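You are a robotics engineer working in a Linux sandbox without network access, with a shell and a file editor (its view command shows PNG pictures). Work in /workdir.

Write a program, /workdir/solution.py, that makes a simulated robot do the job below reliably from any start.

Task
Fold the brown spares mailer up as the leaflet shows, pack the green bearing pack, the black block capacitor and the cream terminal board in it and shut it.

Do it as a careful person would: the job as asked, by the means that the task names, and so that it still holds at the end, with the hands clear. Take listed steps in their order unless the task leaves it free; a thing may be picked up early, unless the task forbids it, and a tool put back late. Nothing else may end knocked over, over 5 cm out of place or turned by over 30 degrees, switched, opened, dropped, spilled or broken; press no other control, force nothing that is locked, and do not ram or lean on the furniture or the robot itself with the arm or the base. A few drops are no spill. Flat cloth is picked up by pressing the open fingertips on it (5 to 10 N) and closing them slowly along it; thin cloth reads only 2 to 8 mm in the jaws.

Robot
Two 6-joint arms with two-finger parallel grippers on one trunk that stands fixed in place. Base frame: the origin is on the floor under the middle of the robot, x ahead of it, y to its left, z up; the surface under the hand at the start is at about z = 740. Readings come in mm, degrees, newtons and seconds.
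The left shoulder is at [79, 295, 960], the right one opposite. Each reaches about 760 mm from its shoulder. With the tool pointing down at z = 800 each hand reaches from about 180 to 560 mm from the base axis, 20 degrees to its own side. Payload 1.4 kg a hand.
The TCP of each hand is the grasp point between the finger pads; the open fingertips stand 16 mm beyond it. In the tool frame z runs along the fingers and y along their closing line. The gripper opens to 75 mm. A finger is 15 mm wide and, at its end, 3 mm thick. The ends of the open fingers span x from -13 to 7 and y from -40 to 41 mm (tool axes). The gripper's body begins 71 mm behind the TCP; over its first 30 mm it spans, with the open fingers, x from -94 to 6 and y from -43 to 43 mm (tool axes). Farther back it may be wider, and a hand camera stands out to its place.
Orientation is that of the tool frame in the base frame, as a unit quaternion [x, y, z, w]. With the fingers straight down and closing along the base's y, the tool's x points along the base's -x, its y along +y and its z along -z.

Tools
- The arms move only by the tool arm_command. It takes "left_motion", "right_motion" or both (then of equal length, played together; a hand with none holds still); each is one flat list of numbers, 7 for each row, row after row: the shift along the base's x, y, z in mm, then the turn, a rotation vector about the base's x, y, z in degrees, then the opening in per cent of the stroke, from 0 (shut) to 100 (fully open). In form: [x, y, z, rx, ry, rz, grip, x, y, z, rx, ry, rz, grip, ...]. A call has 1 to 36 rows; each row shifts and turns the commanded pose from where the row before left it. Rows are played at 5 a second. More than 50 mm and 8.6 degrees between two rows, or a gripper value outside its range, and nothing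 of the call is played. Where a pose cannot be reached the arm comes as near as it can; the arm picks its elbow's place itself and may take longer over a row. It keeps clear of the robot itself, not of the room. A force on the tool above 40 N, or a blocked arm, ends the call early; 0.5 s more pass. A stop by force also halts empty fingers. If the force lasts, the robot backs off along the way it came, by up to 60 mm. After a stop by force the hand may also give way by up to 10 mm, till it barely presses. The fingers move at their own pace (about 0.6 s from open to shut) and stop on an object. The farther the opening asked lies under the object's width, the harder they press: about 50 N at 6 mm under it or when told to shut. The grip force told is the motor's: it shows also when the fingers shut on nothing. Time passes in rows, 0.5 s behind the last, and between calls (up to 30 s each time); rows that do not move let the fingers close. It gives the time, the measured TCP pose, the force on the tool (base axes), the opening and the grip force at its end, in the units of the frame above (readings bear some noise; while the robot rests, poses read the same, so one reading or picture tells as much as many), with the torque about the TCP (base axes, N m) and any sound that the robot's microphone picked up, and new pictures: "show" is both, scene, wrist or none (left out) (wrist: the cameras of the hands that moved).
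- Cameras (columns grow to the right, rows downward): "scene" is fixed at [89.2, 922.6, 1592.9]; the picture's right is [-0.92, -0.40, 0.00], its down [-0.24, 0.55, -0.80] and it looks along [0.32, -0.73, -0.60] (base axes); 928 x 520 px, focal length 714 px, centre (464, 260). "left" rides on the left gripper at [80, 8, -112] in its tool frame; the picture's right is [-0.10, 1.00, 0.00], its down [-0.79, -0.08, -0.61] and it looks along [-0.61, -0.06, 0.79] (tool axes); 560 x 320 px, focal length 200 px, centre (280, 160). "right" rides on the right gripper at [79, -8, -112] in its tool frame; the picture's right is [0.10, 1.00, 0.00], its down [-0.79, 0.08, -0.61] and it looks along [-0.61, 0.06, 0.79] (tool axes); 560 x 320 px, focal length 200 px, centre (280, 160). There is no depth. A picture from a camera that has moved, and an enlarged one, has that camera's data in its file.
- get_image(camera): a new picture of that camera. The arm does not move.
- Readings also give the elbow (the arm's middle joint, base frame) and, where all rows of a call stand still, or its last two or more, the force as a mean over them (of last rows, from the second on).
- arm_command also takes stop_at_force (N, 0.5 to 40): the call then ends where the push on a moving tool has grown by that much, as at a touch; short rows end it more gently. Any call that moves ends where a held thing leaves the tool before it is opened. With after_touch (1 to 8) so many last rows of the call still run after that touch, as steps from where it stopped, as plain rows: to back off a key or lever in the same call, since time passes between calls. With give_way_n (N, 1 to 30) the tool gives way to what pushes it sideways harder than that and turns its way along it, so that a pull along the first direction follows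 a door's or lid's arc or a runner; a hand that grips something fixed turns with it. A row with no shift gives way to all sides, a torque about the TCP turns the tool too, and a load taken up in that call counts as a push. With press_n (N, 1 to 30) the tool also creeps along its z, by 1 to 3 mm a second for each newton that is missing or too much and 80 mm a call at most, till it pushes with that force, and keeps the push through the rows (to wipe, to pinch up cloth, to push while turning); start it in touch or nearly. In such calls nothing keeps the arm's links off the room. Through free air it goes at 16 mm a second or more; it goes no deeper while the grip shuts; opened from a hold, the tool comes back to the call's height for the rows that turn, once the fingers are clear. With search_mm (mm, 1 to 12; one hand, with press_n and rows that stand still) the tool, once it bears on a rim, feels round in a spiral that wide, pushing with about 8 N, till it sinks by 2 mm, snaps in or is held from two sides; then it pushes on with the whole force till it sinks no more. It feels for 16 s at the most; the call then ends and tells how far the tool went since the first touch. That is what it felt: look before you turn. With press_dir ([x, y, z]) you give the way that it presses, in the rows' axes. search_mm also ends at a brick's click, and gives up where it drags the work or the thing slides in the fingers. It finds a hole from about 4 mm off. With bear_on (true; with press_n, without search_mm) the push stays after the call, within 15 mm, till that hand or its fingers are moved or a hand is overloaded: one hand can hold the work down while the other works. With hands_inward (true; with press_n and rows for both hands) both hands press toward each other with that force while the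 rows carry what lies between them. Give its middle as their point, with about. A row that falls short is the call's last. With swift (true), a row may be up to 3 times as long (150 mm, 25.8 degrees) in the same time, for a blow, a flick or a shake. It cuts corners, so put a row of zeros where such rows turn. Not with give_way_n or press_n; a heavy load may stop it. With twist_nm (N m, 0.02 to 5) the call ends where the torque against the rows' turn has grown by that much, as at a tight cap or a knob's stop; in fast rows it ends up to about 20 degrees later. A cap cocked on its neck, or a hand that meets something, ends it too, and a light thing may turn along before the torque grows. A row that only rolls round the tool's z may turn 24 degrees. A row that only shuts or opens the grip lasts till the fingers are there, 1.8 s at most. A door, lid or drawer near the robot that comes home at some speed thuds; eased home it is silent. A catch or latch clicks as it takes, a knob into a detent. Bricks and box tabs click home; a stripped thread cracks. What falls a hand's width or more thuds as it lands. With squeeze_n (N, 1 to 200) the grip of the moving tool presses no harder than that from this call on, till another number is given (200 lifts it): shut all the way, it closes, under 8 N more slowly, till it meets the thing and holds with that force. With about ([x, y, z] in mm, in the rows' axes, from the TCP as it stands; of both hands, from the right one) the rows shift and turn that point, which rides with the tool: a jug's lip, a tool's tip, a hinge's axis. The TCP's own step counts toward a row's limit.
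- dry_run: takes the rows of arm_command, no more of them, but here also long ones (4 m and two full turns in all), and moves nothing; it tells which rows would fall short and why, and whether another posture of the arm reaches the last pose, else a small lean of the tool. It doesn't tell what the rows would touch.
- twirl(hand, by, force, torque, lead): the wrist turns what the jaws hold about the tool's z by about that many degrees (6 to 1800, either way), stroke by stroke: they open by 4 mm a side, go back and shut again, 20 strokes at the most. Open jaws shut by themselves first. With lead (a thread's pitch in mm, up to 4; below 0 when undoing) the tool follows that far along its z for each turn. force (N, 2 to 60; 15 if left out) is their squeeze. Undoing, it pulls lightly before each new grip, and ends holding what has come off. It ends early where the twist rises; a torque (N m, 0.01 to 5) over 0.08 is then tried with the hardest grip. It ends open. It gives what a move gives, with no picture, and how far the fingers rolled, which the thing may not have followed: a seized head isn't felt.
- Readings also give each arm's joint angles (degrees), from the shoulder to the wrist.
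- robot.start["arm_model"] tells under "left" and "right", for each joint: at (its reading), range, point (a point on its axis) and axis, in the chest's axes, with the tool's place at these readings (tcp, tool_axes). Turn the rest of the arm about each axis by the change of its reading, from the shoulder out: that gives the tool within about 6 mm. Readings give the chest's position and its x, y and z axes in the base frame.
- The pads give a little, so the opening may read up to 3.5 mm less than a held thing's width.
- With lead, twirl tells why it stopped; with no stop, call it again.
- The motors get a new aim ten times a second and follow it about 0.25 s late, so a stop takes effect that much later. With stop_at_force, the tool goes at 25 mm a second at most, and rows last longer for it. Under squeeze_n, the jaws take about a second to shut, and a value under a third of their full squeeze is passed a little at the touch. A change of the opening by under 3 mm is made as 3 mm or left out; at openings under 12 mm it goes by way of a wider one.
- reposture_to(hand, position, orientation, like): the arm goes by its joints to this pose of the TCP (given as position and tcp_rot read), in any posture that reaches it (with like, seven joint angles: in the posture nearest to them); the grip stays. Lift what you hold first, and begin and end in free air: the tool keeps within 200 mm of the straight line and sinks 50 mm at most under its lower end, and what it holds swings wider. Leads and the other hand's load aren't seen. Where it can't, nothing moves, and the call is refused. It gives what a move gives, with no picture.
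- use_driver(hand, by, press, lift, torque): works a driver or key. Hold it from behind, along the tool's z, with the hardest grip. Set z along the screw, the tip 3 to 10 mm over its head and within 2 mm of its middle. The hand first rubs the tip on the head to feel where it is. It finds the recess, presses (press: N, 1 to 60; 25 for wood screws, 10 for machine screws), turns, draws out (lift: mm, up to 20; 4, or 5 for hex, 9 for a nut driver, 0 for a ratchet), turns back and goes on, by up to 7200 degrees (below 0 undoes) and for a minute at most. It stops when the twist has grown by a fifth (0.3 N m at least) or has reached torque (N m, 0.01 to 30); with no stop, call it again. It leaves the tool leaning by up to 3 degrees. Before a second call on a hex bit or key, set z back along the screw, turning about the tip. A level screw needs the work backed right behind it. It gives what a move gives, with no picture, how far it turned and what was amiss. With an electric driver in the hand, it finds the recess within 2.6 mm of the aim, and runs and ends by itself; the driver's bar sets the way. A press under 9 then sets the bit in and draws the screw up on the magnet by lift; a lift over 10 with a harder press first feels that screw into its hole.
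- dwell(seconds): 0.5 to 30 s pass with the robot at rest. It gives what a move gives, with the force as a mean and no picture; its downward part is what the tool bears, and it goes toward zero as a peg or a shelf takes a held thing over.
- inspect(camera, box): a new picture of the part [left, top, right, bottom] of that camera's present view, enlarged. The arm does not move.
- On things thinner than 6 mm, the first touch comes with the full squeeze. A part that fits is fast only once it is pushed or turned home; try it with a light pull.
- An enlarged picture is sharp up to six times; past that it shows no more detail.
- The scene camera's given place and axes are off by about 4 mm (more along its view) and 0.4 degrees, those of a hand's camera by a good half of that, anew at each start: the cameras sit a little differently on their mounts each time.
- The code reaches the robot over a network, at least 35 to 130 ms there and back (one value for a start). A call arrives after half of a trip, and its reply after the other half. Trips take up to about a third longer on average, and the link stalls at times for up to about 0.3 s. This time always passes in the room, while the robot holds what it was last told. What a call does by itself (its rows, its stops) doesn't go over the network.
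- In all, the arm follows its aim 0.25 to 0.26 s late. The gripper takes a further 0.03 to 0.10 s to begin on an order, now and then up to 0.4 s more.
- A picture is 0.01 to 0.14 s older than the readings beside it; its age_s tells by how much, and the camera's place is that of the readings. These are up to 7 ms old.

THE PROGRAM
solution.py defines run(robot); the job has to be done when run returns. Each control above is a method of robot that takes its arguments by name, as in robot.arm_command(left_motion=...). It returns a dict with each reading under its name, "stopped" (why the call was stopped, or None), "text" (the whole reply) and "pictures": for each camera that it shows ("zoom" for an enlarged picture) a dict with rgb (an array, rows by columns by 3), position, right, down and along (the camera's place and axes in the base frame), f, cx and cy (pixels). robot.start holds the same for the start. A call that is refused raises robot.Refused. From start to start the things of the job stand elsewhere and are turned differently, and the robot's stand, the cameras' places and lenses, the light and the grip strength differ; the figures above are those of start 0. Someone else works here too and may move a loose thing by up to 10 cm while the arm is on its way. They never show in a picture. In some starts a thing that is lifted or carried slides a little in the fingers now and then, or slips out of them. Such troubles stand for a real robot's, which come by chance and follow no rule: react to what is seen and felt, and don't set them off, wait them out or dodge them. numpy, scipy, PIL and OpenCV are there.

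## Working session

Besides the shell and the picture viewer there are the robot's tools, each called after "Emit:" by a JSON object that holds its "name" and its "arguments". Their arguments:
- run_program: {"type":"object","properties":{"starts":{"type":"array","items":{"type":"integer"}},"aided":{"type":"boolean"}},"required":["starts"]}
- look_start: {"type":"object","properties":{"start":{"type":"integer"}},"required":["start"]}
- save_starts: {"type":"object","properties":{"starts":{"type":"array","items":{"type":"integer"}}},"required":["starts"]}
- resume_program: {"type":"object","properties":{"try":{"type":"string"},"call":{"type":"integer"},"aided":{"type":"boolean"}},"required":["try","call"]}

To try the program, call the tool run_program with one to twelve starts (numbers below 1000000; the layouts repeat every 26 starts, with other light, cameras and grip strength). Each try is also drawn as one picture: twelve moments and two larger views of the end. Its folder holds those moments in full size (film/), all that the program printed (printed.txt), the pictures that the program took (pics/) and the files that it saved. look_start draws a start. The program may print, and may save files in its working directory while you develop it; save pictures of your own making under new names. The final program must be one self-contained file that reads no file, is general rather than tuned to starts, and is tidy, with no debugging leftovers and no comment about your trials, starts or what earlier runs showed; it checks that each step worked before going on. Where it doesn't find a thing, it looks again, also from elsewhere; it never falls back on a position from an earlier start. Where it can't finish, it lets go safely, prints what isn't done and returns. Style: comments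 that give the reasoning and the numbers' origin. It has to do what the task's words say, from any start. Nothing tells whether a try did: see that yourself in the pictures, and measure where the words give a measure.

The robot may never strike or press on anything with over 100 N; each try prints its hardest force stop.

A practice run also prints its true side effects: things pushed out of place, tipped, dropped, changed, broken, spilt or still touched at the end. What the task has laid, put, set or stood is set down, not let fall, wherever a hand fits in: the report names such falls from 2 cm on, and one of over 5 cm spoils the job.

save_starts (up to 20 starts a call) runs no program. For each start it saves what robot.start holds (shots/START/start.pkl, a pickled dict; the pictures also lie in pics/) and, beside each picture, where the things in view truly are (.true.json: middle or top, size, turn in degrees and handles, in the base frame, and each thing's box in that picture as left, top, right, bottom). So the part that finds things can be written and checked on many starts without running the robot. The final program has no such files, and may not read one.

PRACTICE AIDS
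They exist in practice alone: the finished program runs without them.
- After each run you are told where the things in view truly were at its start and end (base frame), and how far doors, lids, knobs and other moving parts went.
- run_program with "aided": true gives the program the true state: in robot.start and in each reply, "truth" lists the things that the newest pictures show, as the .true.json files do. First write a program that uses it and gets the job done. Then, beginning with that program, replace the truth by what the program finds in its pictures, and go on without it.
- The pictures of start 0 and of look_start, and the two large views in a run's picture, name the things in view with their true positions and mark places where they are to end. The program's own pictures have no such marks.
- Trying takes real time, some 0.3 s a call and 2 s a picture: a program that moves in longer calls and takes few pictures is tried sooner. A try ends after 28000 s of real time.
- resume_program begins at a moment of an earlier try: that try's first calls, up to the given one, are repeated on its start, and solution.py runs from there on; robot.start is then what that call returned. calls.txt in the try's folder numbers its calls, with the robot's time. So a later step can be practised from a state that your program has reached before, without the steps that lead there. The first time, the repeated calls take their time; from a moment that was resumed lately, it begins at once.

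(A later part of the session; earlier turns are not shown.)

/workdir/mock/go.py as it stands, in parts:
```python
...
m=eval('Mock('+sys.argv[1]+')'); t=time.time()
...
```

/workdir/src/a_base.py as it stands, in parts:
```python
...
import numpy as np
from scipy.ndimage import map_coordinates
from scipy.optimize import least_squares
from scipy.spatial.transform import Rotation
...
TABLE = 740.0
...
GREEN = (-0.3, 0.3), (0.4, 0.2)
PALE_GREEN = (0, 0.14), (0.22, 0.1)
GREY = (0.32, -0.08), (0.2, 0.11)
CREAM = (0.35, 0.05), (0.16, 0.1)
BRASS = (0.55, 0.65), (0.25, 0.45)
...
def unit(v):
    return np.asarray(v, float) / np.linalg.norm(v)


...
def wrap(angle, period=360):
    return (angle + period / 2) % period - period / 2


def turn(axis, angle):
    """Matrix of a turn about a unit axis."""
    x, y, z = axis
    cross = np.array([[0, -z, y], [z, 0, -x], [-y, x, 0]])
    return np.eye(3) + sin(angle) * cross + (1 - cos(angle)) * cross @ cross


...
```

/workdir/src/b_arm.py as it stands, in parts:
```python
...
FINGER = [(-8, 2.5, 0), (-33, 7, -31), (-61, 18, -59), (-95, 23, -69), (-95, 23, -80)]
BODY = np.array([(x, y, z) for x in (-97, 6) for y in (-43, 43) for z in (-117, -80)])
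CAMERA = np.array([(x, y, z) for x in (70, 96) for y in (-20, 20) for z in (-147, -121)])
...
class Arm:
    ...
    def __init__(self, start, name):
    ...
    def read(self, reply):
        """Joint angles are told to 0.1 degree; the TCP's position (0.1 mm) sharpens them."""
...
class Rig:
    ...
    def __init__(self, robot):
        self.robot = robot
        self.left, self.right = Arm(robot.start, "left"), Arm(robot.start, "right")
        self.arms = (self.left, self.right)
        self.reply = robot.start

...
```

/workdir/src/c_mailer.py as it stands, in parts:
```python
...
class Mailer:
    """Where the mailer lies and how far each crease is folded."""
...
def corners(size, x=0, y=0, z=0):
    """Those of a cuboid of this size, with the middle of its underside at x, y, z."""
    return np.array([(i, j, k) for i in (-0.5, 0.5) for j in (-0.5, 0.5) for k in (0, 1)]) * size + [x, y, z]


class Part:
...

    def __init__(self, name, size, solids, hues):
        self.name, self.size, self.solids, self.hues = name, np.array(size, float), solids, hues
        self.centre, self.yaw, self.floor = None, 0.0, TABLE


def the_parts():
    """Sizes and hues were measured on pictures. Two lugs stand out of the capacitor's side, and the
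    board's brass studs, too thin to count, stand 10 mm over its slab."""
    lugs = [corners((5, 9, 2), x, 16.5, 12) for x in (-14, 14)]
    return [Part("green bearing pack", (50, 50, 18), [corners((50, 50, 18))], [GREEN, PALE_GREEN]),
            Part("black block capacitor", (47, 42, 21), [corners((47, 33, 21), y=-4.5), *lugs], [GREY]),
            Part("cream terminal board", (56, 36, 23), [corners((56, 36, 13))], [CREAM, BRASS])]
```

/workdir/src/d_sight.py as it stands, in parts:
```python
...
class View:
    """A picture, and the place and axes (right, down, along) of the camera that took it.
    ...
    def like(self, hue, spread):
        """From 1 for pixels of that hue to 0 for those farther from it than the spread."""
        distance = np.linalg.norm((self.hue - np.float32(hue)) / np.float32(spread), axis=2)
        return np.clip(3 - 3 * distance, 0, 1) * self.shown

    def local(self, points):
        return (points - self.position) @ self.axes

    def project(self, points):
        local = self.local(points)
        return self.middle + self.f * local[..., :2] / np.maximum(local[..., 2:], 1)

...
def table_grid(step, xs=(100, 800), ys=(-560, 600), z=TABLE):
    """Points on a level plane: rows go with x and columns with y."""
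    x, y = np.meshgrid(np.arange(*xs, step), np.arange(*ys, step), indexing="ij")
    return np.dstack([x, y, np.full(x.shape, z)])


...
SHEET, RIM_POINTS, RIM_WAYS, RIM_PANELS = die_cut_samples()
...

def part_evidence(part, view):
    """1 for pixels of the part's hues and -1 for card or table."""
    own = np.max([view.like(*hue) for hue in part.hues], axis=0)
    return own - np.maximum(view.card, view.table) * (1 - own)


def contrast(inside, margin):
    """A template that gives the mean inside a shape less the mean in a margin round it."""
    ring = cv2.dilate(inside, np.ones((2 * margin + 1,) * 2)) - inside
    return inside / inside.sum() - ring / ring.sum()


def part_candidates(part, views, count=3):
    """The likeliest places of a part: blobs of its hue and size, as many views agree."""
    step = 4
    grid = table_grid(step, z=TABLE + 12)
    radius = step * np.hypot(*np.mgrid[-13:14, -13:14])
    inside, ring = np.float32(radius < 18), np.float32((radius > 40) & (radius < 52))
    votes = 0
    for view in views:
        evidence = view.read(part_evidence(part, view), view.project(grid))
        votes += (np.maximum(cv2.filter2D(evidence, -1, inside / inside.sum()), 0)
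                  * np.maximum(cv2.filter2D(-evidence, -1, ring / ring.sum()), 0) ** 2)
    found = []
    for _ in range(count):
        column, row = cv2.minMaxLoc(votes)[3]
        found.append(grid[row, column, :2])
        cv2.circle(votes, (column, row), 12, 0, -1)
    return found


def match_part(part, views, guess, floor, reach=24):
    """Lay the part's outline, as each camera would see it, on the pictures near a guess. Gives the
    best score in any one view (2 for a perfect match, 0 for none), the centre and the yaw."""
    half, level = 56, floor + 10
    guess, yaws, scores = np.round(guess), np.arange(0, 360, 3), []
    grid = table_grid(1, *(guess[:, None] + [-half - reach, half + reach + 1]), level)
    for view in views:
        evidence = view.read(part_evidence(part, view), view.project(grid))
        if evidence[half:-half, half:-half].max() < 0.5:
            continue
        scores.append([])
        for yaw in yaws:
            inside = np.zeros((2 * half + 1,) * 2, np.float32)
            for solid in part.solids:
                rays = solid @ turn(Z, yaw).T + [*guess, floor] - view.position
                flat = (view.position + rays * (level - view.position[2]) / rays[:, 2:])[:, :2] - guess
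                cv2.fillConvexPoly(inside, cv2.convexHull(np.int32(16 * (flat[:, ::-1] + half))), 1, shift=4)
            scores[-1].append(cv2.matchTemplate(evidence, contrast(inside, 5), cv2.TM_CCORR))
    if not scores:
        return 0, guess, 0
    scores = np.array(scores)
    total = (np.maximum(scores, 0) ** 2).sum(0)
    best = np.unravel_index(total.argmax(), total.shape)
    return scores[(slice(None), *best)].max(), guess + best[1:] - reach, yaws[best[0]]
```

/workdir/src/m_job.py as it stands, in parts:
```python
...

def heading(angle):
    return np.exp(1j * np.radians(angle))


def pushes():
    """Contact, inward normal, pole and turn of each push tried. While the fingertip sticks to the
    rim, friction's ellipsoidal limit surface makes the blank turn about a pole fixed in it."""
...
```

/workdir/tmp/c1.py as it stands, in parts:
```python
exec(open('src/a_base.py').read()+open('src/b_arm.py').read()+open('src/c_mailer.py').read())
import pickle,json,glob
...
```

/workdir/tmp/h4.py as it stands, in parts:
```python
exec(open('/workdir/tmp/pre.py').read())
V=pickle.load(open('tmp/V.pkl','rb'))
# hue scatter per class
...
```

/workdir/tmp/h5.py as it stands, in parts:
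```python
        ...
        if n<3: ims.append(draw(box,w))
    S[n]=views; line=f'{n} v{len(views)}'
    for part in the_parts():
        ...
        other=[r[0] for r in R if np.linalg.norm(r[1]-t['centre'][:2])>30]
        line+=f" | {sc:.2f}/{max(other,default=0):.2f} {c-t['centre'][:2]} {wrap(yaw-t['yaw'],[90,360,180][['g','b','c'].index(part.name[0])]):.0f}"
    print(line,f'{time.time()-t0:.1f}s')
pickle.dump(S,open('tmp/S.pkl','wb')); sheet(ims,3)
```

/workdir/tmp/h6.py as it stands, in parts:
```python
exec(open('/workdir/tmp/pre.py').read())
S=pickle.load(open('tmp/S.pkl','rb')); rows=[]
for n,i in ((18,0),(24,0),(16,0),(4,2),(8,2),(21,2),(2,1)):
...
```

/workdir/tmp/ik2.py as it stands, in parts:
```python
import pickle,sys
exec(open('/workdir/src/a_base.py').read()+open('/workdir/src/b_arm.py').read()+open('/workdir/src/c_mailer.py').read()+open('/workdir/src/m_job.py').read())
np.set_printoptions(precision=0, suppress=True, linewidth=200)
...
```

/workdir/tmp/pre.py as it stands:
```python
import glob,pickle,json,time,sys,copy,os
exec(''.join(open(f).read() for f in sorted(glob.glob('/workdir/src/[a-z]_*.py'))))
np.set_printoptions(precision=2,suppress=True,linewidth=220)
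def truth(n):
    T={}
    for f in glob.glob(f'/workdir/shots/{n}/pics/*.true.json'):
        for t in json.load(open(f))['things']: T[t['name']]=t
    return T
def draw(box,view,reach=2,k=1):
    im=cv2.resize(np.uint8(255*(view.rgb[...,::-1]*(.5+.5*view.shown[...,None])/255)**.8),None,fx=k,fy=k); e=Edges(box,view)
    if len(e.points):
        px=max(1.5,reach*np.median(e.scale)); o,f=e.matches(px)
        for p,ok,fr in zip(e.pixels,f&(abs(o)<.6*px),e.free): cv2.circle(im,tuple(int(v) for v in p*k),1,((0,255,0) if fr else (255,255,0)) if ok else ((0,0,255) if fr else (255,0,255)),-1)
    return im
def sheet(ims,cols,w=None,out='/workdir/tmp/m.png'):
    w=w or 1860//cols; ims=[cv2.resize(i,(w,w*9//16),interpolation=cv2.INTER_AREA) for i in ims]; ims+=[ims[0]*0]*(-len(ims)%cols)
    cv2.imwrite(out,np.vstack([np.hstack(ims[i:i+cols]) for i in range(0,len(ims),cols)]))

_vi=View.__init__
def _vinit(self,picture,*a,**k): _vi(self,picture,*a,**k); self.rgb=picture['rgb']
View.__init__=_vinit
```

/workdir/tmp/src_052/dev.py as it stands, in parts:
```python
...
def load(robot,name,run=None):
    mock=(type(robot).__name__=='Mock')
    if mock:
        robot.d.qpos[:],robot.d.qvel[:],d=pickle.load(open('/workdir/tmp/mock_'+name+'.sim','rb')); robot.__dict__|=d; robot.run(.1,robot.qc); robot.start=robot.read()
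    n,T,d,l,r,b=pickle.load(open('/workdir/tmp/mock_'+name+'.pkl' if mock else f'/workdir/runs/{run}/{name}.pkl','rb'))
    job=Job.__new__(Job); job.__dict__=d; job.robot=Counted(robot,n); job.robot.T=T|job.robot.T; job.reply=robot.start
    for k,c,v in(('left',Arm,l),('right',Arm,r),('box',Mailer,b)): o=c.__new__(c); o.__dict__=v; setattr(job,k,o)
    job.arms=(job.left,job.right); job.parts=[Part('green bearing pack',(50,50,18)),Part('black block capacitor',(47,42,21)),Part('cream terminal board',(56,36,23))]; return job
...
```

View /workdir/tmp/m.png

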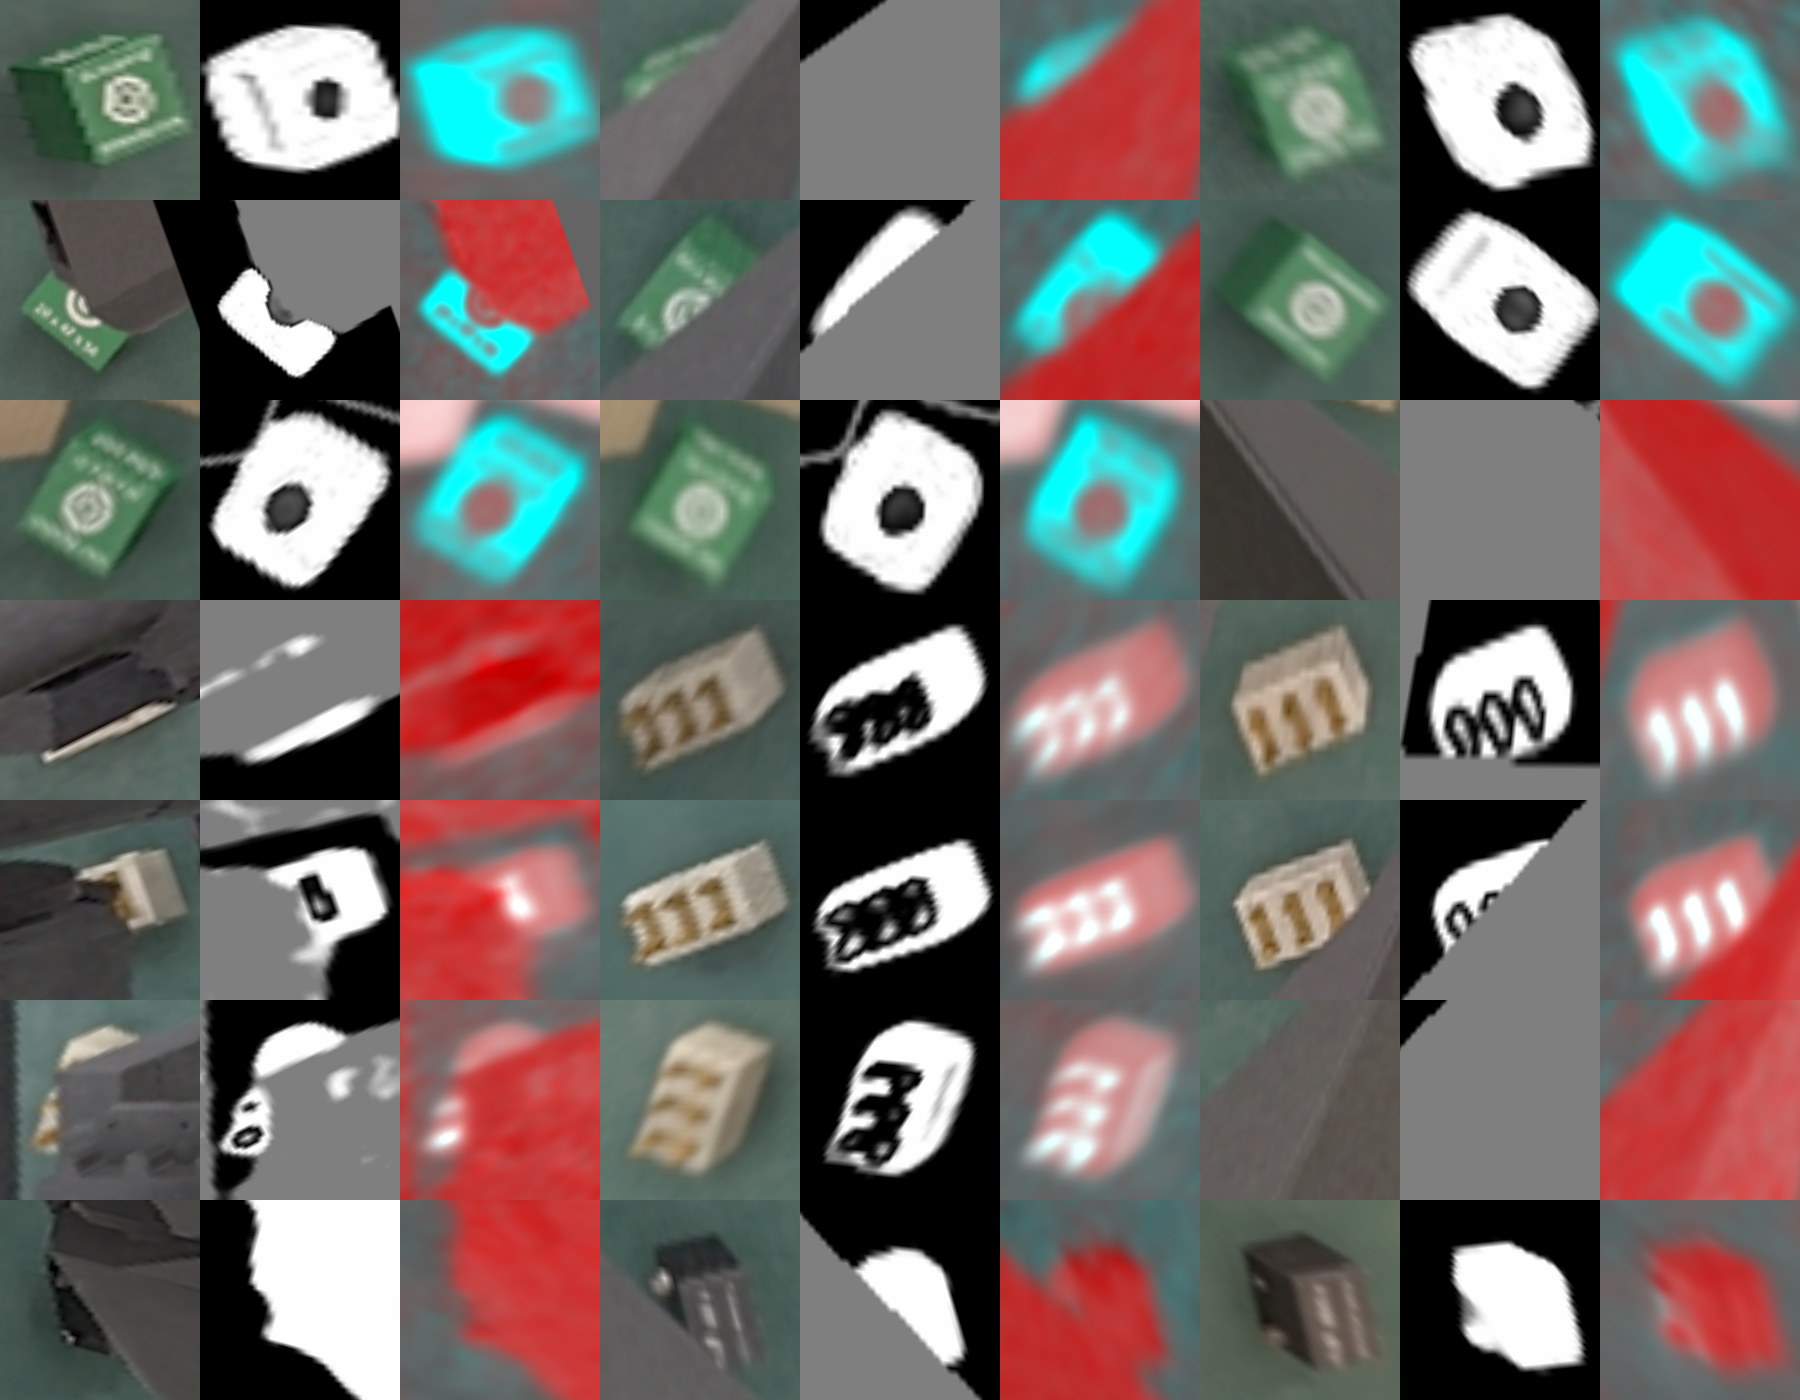

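```bash
cd /workdir; python3 - <<'E'
s=open('src/d_sight.py').read()
a=s.index('def part_evidence'); b=s.index('def contrast')
s=s[:a]+'''def part_evidence(part, view, grid, step):
    """On a level grid: 1 where the view shows the part's hues, with the gaps that print and brass
    leave in them closed up, and -1 where it shows card or table."""
    pixels = view.project(grid)
    own = view.read(np.max([view.like(*hue) for hue in part.hues], axis=0), pixels)
    own = cv2.morphologyEx(own, cv2.MORPH_CLOSE, disc(part.gaps / step / 2))
    return own - view.read(np.maximum(view.card, view.table), pixels) * (1 - own)


def disc(radius):
    return cv2.getStructuringElement(cv2.MORPH_ELLIPSE, (2 * round(radius) + 1,) * 2)


'''+s[b:]
s=s.replace("ring = cv2.dilate(inside, np.ones((2 * margin + 1,) * 2)) - inside","ring = cv2.dilate(inside, disc(margin)) - inside")
s=s.replace("view.read(part_evidence(part, view), view.project(grid))\n        votes","part_evidence(part, view, grid, step)\n        votes")
s=s.replace("view.read(part_evidence(part, view), view.project(grid))\n        if","part_evidence(part, view, grid, 1)\n        if")
s=s.replace('''        scores.append([])
''','''        blur = disc(part.bleed * np.linalg.norm(view.position - [*guess, level]) / view.f)
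        scores.append([])
''')
s=s.replace("contrast(inside, 5)","contrast(cv2.dilate(inside, blur), 6)")
s=s.replace("half, level = 56","half, level = 64")
open('src/d_sight.py','w').write(s)
s=open('src/c_mailer.py').read()
s=s.replace('''    def __init__(self, name, size, solids, hues):
        self.name, self.size, self.solids, self.hues = name, np.array(size, float), solids, hues
''','''    def __init__(self, name, size, solids, hues, gaps, bleed):
        self.name, self.size, self.solids = name, np.array(size, float), solids
        self.hues = hues
        self.gaps = gaps        # the width of the marks on it that have other hues
        self.bleed = bleed      # pixels by which its hues spread beyond its outline
''')
s=s.replace("[GREEN, PALE_GREEN])","[GREEN, PALE_GREEN], 26, 1.6)").replace("[GREY])","[GREY], 0, 0.2)").replace("[CREAM, BRASS])","[CREAM, BRASS], 30, 1.2)")
open('src/c_mailer.py','w').write(s)
s=open('src/b_arm.py').read()
s=s.replace("for x in (-97, 6) for y in (-43, 43) for z in (-117, -80)","for x in (-97, 4) for y in (-43, 43) for z in (-117, -87)")
open('src/b_arm.py','w').write(s)
E
cat > tmp/h7.py <<'E'
exec(open('/workdir/tmp/pre.py').read())
S=pickle.load(open('tmp/S.pkl','rb'))
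for n,views in S.items():
    T=truth(n); line=f'{n} v{len(views)}'
    for part in the_parts():
        t=T[part.name]; t0=time.time()
        R=[match_part(part,views,c,TABLE) for c in part_candidates(part,views)]; R.sort(key=lambda r:-r[0]); sc,c,yaw=R[0]
        other=[r[0] for r in R if np.linalg.norm(r[1]-t['centre'][:2])>30]
        line+=f" | {sc:.2f}/{max(other,default=0):.2f} {c-t['centre'][:2]} {wrap(yaw-t['yaw'],[90,360,180][['g','b','c'].index(part.name[0])]):.0f}"
    print(line,f'{time.time()-t0:.1f}s')
E
OMP_NUM_THREADS=1 timeout 550 python3 tmp/h7.py
```

```text
0 v3 | 1.73/0.00 [ 1. -1.] 0 | 1.67/1.35 [-1.  0.] 2 | 1.77/0.82 [ 1. -2.] 2 2.1s
1 v3 | 1.77/0.23 [2. 1.] 1 | 1.24/0.79 [ 1. -8.] 178 | 1.82/0.59 [-1.  0.] -1 2.1s
2 v3 | 1.80/0.00 [1. 1.] 1 | 1.54/1.10 [0. 9.] -172 | 1.35/0.76 [ 2. -1.] 2 2.1s
3 v2 | 1.76/0.00 [2. 2.] -1 | 1.47/1.19 [3. 9.] 169 | 1.81/0.69 [-2.  2.] 0 1.5s
4 v3 | 1.83/0.00 [2. 0.] -2 | 1.70/1.04 [3. 0.] -2 | 1.55/0.77 [ 3. -1.] 1 2.1s
5 v3 | 1.64/0.25 [2. 0.] -1 | 1.32/0.93 [2. 2.] -2 | 1.70/0.80 [ 2. -1.] 3 2.6s
6 v3 | 1.67/0.00 [ 0. -2.] -1 | 1.69/1.03 [ 0. -2.] -1 | 1.32/0.84 [ 7. -5.] -10 2.1s
7 v3 | 1.81/0.00 [0. 0.] 1 | 1.64/1.07 [-3.  7.] -179 | 1.46/0.79 [ 2. -2.] 2 1.6s
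8 v3 | 1.69/0.00 [-1.  1.] 0 | 1.43/1.19 [1. 1.] -1 | 1.64/1.04 [ 4. -1.] 1 2.6s
9 v3 | 1.73/0.43 [3. 0.] 1 | 1.62/0.93 [ 3. -1.] -6 | 1.81/0.56 [ 1. -1.] -2 2.3s
10 v3 | 1.83/0.00 [ 1. -1.] -1 | 1.63/1.14 [ 1. -2.] -4 | 1.53/0.98 [ 0. -3.] 3 2.1s
11 v3 | 1.65/0.54 [0. 0.] -1 | 1.18/1.02 [ 1. -4.] -6 | 1.59/0.81 [ 1. -3.] -8 1.7s
12 v3 | 1.81/0.00 [ 0. -1.] 2 | 1.64/0.99 [-1. -3.] -6 | 1.70/0.71 [ 3. -2.] 1 3.0s
13 v3 | 1.69/0.63 [3. 1.] 1 | 1.54/0.75 [4. 1.] 3 | 1.77/0.51 [-1.  1.] 1 2.5s
14 v3 | 1.83/0.00 [ 2. -2.] 0 | 1.48/1.16 [ 1. -3.] -6 | 1.51/0.67 [-1. -4.] 0 1.8s
15 v3 | 1.62/0.00 [2. 1.] 2 | 1.46/1.09 [-1.  1.] 1 | 1.71/0.97 [ 4. -2.] 0 2.2s
16 v3 | 1.49/0.00 [0. 0.] -1 | 1.62/1.16 [-1. -1.] -1 | 1.46/0.68 [ 3. -3.] -4 2.5s
17 v2 | 1.55/0.00 [ 4. -2.] -1 | 0.99/0.99 [ -56. -276.] -58 | 1.82/0.80 [2. 2.] 0 1.9s
18 v3 | 1.72/0.00 [-1.  2.] 1 | 1.65/1.11 [1. 5.] -4 | 1.83/0.70 [1. 2.] -1 2.8s
19 v3 | 1.55/0.21 [ 2. -1.] 2 | 1.34/1.06 [ 0. -1.] 5 | 1.72/0.60 [0. 1.] 0 2.4s
20 v3 | 1.86/0.00 [0. 0.] 1 | 1.34/1.00 [1. 1.] -10 | 1.76/0.64 [2. 2.] 0 1.8s
21 v3 | 1.60/0.00 [ 1. -1.] -1 | 1.58/1.24 [ 2. -3.] -4 | 1.64/0.95 [ 0. -3.] -2 2.3s
22 v3 | 1.72/0.00 [1. 1.] -2 | 1.69/0.98 [-2. -2.] 1 | 1.50/0.78 [ 1. -1.] -3 2.1s
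23 v3 | 1.73/0.00 [2. 0.] 0 | 1.30/1.00 [ 2. -2.] 6 | 1.76/0.89 [1. 1.] 1 2.9s
24 v3 | 1.68/0.00 [-1.  0.] -3 | 1.70/1.09 [-1. -1.] 0 | 1.61/0.82 [ 4. -2.] -2 1.7s
25 v3 | 1.75/0.00 [2. 0.] 0 | 1.68/0.99 [ 2. -1.] -3 | 1.76/0.86 [ 3. -1.] 2 2.3s
```

```bash
cd /workdir; cat > tmp/h8.py <<'E'
exec(open('/workdir/tmp/pre.py').read())
V=pickle.load(open('tmp/V.pkl','rb')); P=the_parts()
def test(part,tag):
    E=[]
    for n,L in V.items():
        t=truth(n)[part.name]; c=np.array(t['centre'])
        for cam,pic,p,ax in L:
            v=View(pic,p,ax,(1,1)); px=v.project(c); d=np.linalg.norm(c-p)
            if v.local(c)[2]>30 and d<400 and p[2]-740>.6*d and (np.abs(px-v.size/2)<v.size/2-30).all() and px[1]<125:
                sc,cc,yaw=match_part(part,[v],c[:2],TABLE); u=unit((c-p)[:2]); e=cc-c[:2]
                E.append([sc,e@u,np.cross(u,e),wrap(yaw-t['yaw'],[90,360,180][['g','b','c'].index(part.name[0])]),d])
    E=np.array(E); print(tag,len(E),'med',np.median(E,0),'mad',np.median(abs(E-np.median(E,0)),0)); return E
test(P[0],'green'); print(test(P[1],'cap').T)
for h in(13,16,19): P[2].solids=[corners((56,36,h))]; test(P[2],h)
E
OMP_NUM_THREADS=1 timeout 550 python3 tmp/h8.py 2>&1 | grep -v Deprec
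```

```text
  E.append([sc,e@u,np.cross(u,e),wrap(yaw-t['yaw'],[90,360,180][['g','b','c'].index(part.name[0])]),d])
green 4 med [  1.71   2.01   1.02  -0.5  206.15] mad [0.08 0.3  0.65 0.5  7.77]
cap 7 med [  1.64   1.61  -1.55   2.   237.28] mad [ 0.09  1.69  0.98  3.   19.42]
[[  1.46   1.7    1.55   1.77   1.7    1.53   1.64]
 [  1.61   8.93   0.    -0.07   1.59   5.31   3.41]
 [ -1.55  -2.29   0.    -1.    -3.24   0.88  -2.52]
 [ -1.   179.     2.     2.    -2.     4.    -2.  ]
 [238.97 237.28 376.58 207.96 364.33 217.86 229.09]]
13 5 med [  1.78   2.23   0.44  -1.   312.36] mad [ 0.06  0.76  0.26  0.   10.29]
16 5 med [  1.74   1.37   0.51  -1.   312.36] mad [ 0.02  0.62  0.65  0.   10.29]
19 5 med [  1.76   0.07   1.    -1.   312.36] mad [ 0.03  0.78  0.48  0.   10.29]
```

```bash
cd /workdir; cat mk.sh; cat t/c.py; sed -n 1,60p mock/go.py; grep -n "stand\|plate" mock/sim.py | head; cat > tmp/lay.py <<'E'
exec(open('/workdir/tmp/pre.py').read())
for n in range(26):
    T=truth(n); m=T['brown spares mailer']
    print(n,'blank',[int(v) for v in m['centre'][:2]],int(m['yaw']),*[(p.name[0],*[int(v) for v in T[p.name]['centre'][:2]]) for p in the_parts()])
E
python3 tmp/lay.py
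```

```text
#!/bin/bash
# mk.sh main.py "mock args"
cd /workdir; cat src/[a-z]_*.py src/dev.py $1 > tmp/s1.py; OMP_NUM_THREADS=1 timeout 550 python3 mock/go.py "$2" tmp/s1.py
def run(robot):
    job=begin(robot); job.more=True; job.rest(job.left); job.rest(job.right); job.look(); job.shut_lid(job.right)
# go.py "Mock args" [film indices] [eye] : run solution.py on my mock
import sys,time,traceback
exec(open('/workdir/mock/sim.py').read())
G={}; exec(compile(open(sys.argv[2] if len(sys.argv)>2 else '/workdir/solution.py').read(),'solution.py','exec'),G)
m=eval('Mock('+sys.argv[1]+')'); t=time.time()
try: G['run'](m)
except Exception: print(''.join(traceback.format_exc().splitlines(True)[-7:]))
print('wall %.0f s, film %d'%(time.time()-t,len(m.film))); pickle.dump(m.film,open('/workdir/tmp/film.pkl','wb')); open('/workdir/tmp/args','w').write(sys.argv[1])
1:# my own rough physics stand-in (development only): checks paths for reach, collisions and jams
34:        X+=mesh('stand',blk((-60,170),(-450,450),(800,870)),'contype="32" conaffinity="14"')
122:            if X[:,2].min()<40 or any(w in n for w in('upper','fore','wrist','motor','stand')): continue
0 blank [395, -4] -66 ('g', 532, 241) ('b', 444, 214) ('c', 334, -248)
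1 blank [431, -9] -158 ('g', 389, 268) ('b', 547, 202) ('c', 363, -365)
2 blank [451, -120] -14 ('g', 427, 248) ('b', 525, 331) ('c', 408, -276)
3 blank [348, -19] 146 ('g', 305, 221) ('b', 423, 243) ('c', 347, -373)
4 blank [433, 158] -63 ('g', 382, 499) ('b', 509, 398) ('c', 585, -76)
5 blank [412, 86] -84 ('g', 565, 330) ('b', 476, 472) ('c', 504, -232)
6 blank [523, 24] 159 ('g', 461, 350) ('b', 563, 289) ('c', 535, -274)
7 blank [446, 5] -40 ('g', 331, 467) ('b', 511, 346) ('c', 403, -174)
8 blank [455, 140] -75 ('g', 524, 402) ('b', 607, 270) ('c', 482, -217)
9 blank [405, 148] -166 ('g', 332, 437) ('b', 499, 367) ('c', 266, -216)
10 blank [477, 99] -27 ('g', 406, 392) ('b', 385, 309) ('c', 509, -210)
11 blank [435, 146] -99 ('g', 474, 382) ('b', 624, 225) ('c', 526, -251)
12 blank [495, 103] 153 ('g', 553, 259) ('b', 654, 366) ('c', 433, -316)
13 blank [408, 33] -70 ('g', 488, 294) ('b', 391, 344) ('c', 475, -297)
14 blank [420, -68] -85 ('g', 546, 211) ('b', 446, 210) ('c', 537, -393)
15 blank [395, 125] -71 ('g', 389, 307) ('b', 506, 294) ('c', 355, -271)
16 blank [380, 100] -111 ('g', 540, 225) ('b', 589, 393) ('c', 489, -236)
17 blank [493, 22] -141 ('g', 439, 220) ('b', 455, 365) ('c', 405, -330)
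18 blank [469, -72] -87 ('g', 523, 262) ('b', 696, 104) ('c', 407, -386)
19 blank [408, 32] -153 ('g', 306, 298) ('b', 524, 265) ('c', 317, -369)
20 blank [345, 20] -46 ('g', 375, 310) ('b', 259, 279) ('c', 345, -245)
21 blank [417, 68] -74 ('g', 324, 344) ('b', 467, 368) ('c', 501, -198)
22 blank [359, 154] -94 ('g', 386, 357) ('b', 274, 348) ('c', 505, -191)
23 blank [413, -8] 4 ('g', 275, 357) ('b', 489, 311) ('c', 519, -186)
24 blank [499, -73] 59 ('g', 474, 231) ('b', 620, 203) ('c', 536, -452)
25 blank [440, -17] -27 ('g', 367, 289) ('b', 348, 192) ('c', 439, -350)
```

```bash
cd /workdir; grep -h '!!' runs/*/printed.txt | sed 's/^ *!! [0-9]* //; s/[0-9]\+\(\.[0-9]\+\)\?/N/g' | sort | uniq -c | sort -rn | head -30; grep -h -B2 -A3 "would meet" runs/0[345]*/printed.txt | head -60
```

```text
     15 stops so far: N
     14 taken
      7 the left forearm leant on something, up to N N
      6   !! right hand out of reach, approached as far as the arm can: row N (row N: the arm would meet the other arm; short by N mm and N degrees)
      4 stopped in row N (right hand): the arm was blocked (hand on something outside); the commanded pose is now the measured one
      3 right hand out of reach, approached as far as the arm can: row N (row N: the arm would meet the robot's body; short by N mm and N degrees)
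      3 heard: click, click
      2 the right forearm leant on something, up to N N
      2 stopped in row N (right hand): the force on the tool passed its limit at N N (the readings are from after the stop); the commanded pose is now the measured one
      1 stopped in row N (right hand): the held thing left the tool; the commanded pose is now the measured one
      1 stopped in row N (left hand): the held thing left the tool; the commanded pose is now the measured one
      1 right hand out of reach, approached as far as the arm can: row N (row N: the arm would meet the other arm; short by N mm and N degrees)
      1 right hand out of reach, approached as far as the arm can: row N (row N: the arm is stretched; short by N mm and N degrees)
      1 N times; it has an f, cx and cy of its own
gap 59.1
[prised] c61 t122 box(360,125,-116,tilt0) BW97 lid-12 RBE-4 RLW18
  !! 62 right hand out of reach, approached as far as the arm can: row 3 (row 3: the arm would meet the other arm; short by 6.0 mm and 1.0 degrees)
  !! 62 the right forearm leant on something, up to 20 N
  !! 63 right hand out of reach, approached as far as the arm can: row 3 (row 3: the arm would meet the robot's body; short by 16.0 mm and 1.0 degrees)
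  !! 63 the right forearm leant on something, up to 34 N
  !! 63 stopped in row 4 (right hand): the arm was blocked (hand on something outside); the commanded pose is now the measured one
Traceback (most recent call last):
--
[entered] c284 t511 box(406,9,-81,tilt0) lid54 RIW86 RLW88 RWT93 tuck116
      r tip [ 21.3 -47.5  64.8] miss [-7.6 -6.3 -1.7] F [-0.6  2.5 -0.3] read [-0.1  1.  -3.1] dq [ 0.6  0.  -0.2  0.8 -1.8  0.2]
  !! 285 right hand out of reach, approached as far as the arm can: row 3 (row 3: the arm would meet the robot's body; short by 8.0 mm and 0.0 degrees)
[left] c287 t512 box(406,9,-81,tilt0) BW91 lid60 tuck80
      l tip [33.7  7.6 89.8] miss [  3.  -10.5  -8. ] F [ 1.2 -2.9 -5. ] read [-0.8 -2.1 -5.9] dq [ 0.2  0.4 -0.2  3.4 -0.5 -1.3]
[shut] c290 t515 box(406,9,-81,tilt0) lid64 tuck71
--
[entered] c287 t526 box(414,14,-76,tilt0) lid79 tuck60
      r tip [ 13.8 -61.6  74.8] miss [ -3.8 -13.7 -11.6] F [-0.9  3.  -1.6] read [-1.4  2.8 -7.1] dq [ 0.6  0.7  0.6  1.2 -2.1  0. ]
  !! 288 right hand out of reach, approached as far as the arm can: row 2 (row 2: the arm would meet the robot's body; short by 4.0 mm and 1.0 degrees)
[left] c290 t527 box(414,14,-76,tilt0) tuck54
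      l tip [ 39.4 -23.2  77.3] miss [-2.6  2.2  4.4] F [ 0.3 -1.  -2.4] read [-1.5 -0.8 -7.1] dq [-0.  -0.1 -0.4 -0.6 -0.7 -0.5]
[shut] c293 t530 box(414,14,-76,tilt0) 
```

```bash
cd /workdir; cat >> src/d_sight.py <<'E'


class Table:
    """The table's front edge, and how much room each place has to the things that stay on it."""
    STEP = 5

    def __init__(self, views, box, parts):
        self.grid = table_grid(self.STEP)
        self.places = self.grid[..., 0] + 1j * self.grid[..., 1]
        votes = 0
        for view in views:
            rays = view.position - self.grid
            steep = rays[..., 2] > 0.45 * np.linalg.norm(rays, axis=2)      # flat rays land far off
            votes += steep & (view.read(view.table, view.project(self.grid)) > 0.7)
        bare = votes >= 2
        columns = bare.any(0) & (np.abs(self.places[0].imag) < 420)
        self.edge = np.percentile(self.places[bare.argmax(0), 0].real[columns], 25)
        free = bare | (self.places.real < self.edge + 15) | (self.distance(self.under(box)) < 15)
        for part in parts:
            free |= np.abs(self.places - complex(*part.centre)) < 55
        free = cv2.morphologyEx(np.uint8(free), cv2.MORPH_CLOSE, disc(1))
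        self.room = self.distance(free == 0)

    def distance(self, taken):
        return self.STEP * cv2.distanceTransform(np.uint8(~taken), cv2.DIST_L2, 5)

    def under(self, box):
        """The places that the flat blank covers."""
        return on_sheet((self.places - complex(*box.centre)) / heading(box.yaw))

    def at(self, values, places):
        cells = (places - self.places[0, 0]) / self.STEP
        return values[np.clip(np.round(cells.real), 0, values.shape[0] - 1).astype(int),
                      np.clip(np.round(cells.imag), 0, values.shape[1] - 1).astype(int)]


def on_sheet(places):
    return SHEET[tuple(np.clip(part + 300, 0, 599).astype(int) for part in (places.imag, places.real))] > 0
E
python3 - <<'E'
s=open('/workdir/src/a_base.py').read()
s=s.replace('''def turn(axis, angle):''','''def heading(angle):
    """A way in the table's plane as a complex number, as places in that plane often are here."""
    return np.exp(1j * np.radians(angle))


def turn(axis, angle):''').replace("from scipy.ndimage import map_coordinates\n","")
open('/workdir/src/a_base.py','w').write(s)
s=open('/workdir/src/m_job.py').read()
s=s.replace('''def heading(angle):
    return np.exp(1j * np.radians(angle))


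''','')
open('/workdir/src/m_job.py','w').write(s)
E
cat > tmp/h9.py <<'E'
exec(open('/workdir/tmp/pre.py').read())
V=pickle.load(open('tmp/V.pkl','rb')); S=pickle.load(open('tmp/S.pkl','rb')); ims=[]
for n,L in V.items():
    T=truth(n); m=T['brown spares mailer']; box=Mailer(m['centre'][:2],m['yaw']); views=[View(pic,p,ax,(1,1),hidden=[ (s@np.eye(3)) for s in ()]) for cam,pic,p,ax in L[:26]]+S[n][:1]; P=the_parts(); t0=time.time()
    for part in P:
        C=part_candidates(part,views); part.centre=C[0]; print(C[0]-T[part.name]['centre'][:2],end=' ')
    t1=time.time(); tb=Table(views,box,P); print(n,tb.edge,t1-t0,time.time()-t1)
    top=np.median([v.read(v.rgb,v.project(tb.grid)) for v in views[-1:]],0)[...,::-1]
    im=np.uint8(np.hstack([np.dstack([np.clip(tb.room*3+60*(tb.room>0),0,255)]*3),top]))[::-1,::-1]; ims.append(cv2.resize(im,None,fx=2,fy=2))
cv2.imwrite('tmp/m.png',np.vstack([np.hstack(ims[:2]),np.hstack(ims[2:])]))
E
OMP_NUM_THREADS=1 timeout 550 python3 tmp/h9.py
```

```text
[ 1. -6.] [ 0. -4.] [1. 6.] 18 345.0 2.17201828956604 0.09837150573730469
[ 0. -1.] [ 0. -6.] [-2.  4.] 0 245.0 2.2393102645874023 0.0918118953704834
[-1. -5.] [1. 1.] [-7.  5.] 3 195.0 2.575082540512085 0.11355876922607422
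[ 3. -6.] [1. 3.] [ 5. -6.] 6 295.0 2.2760913372039795 0.12379336357116699
```

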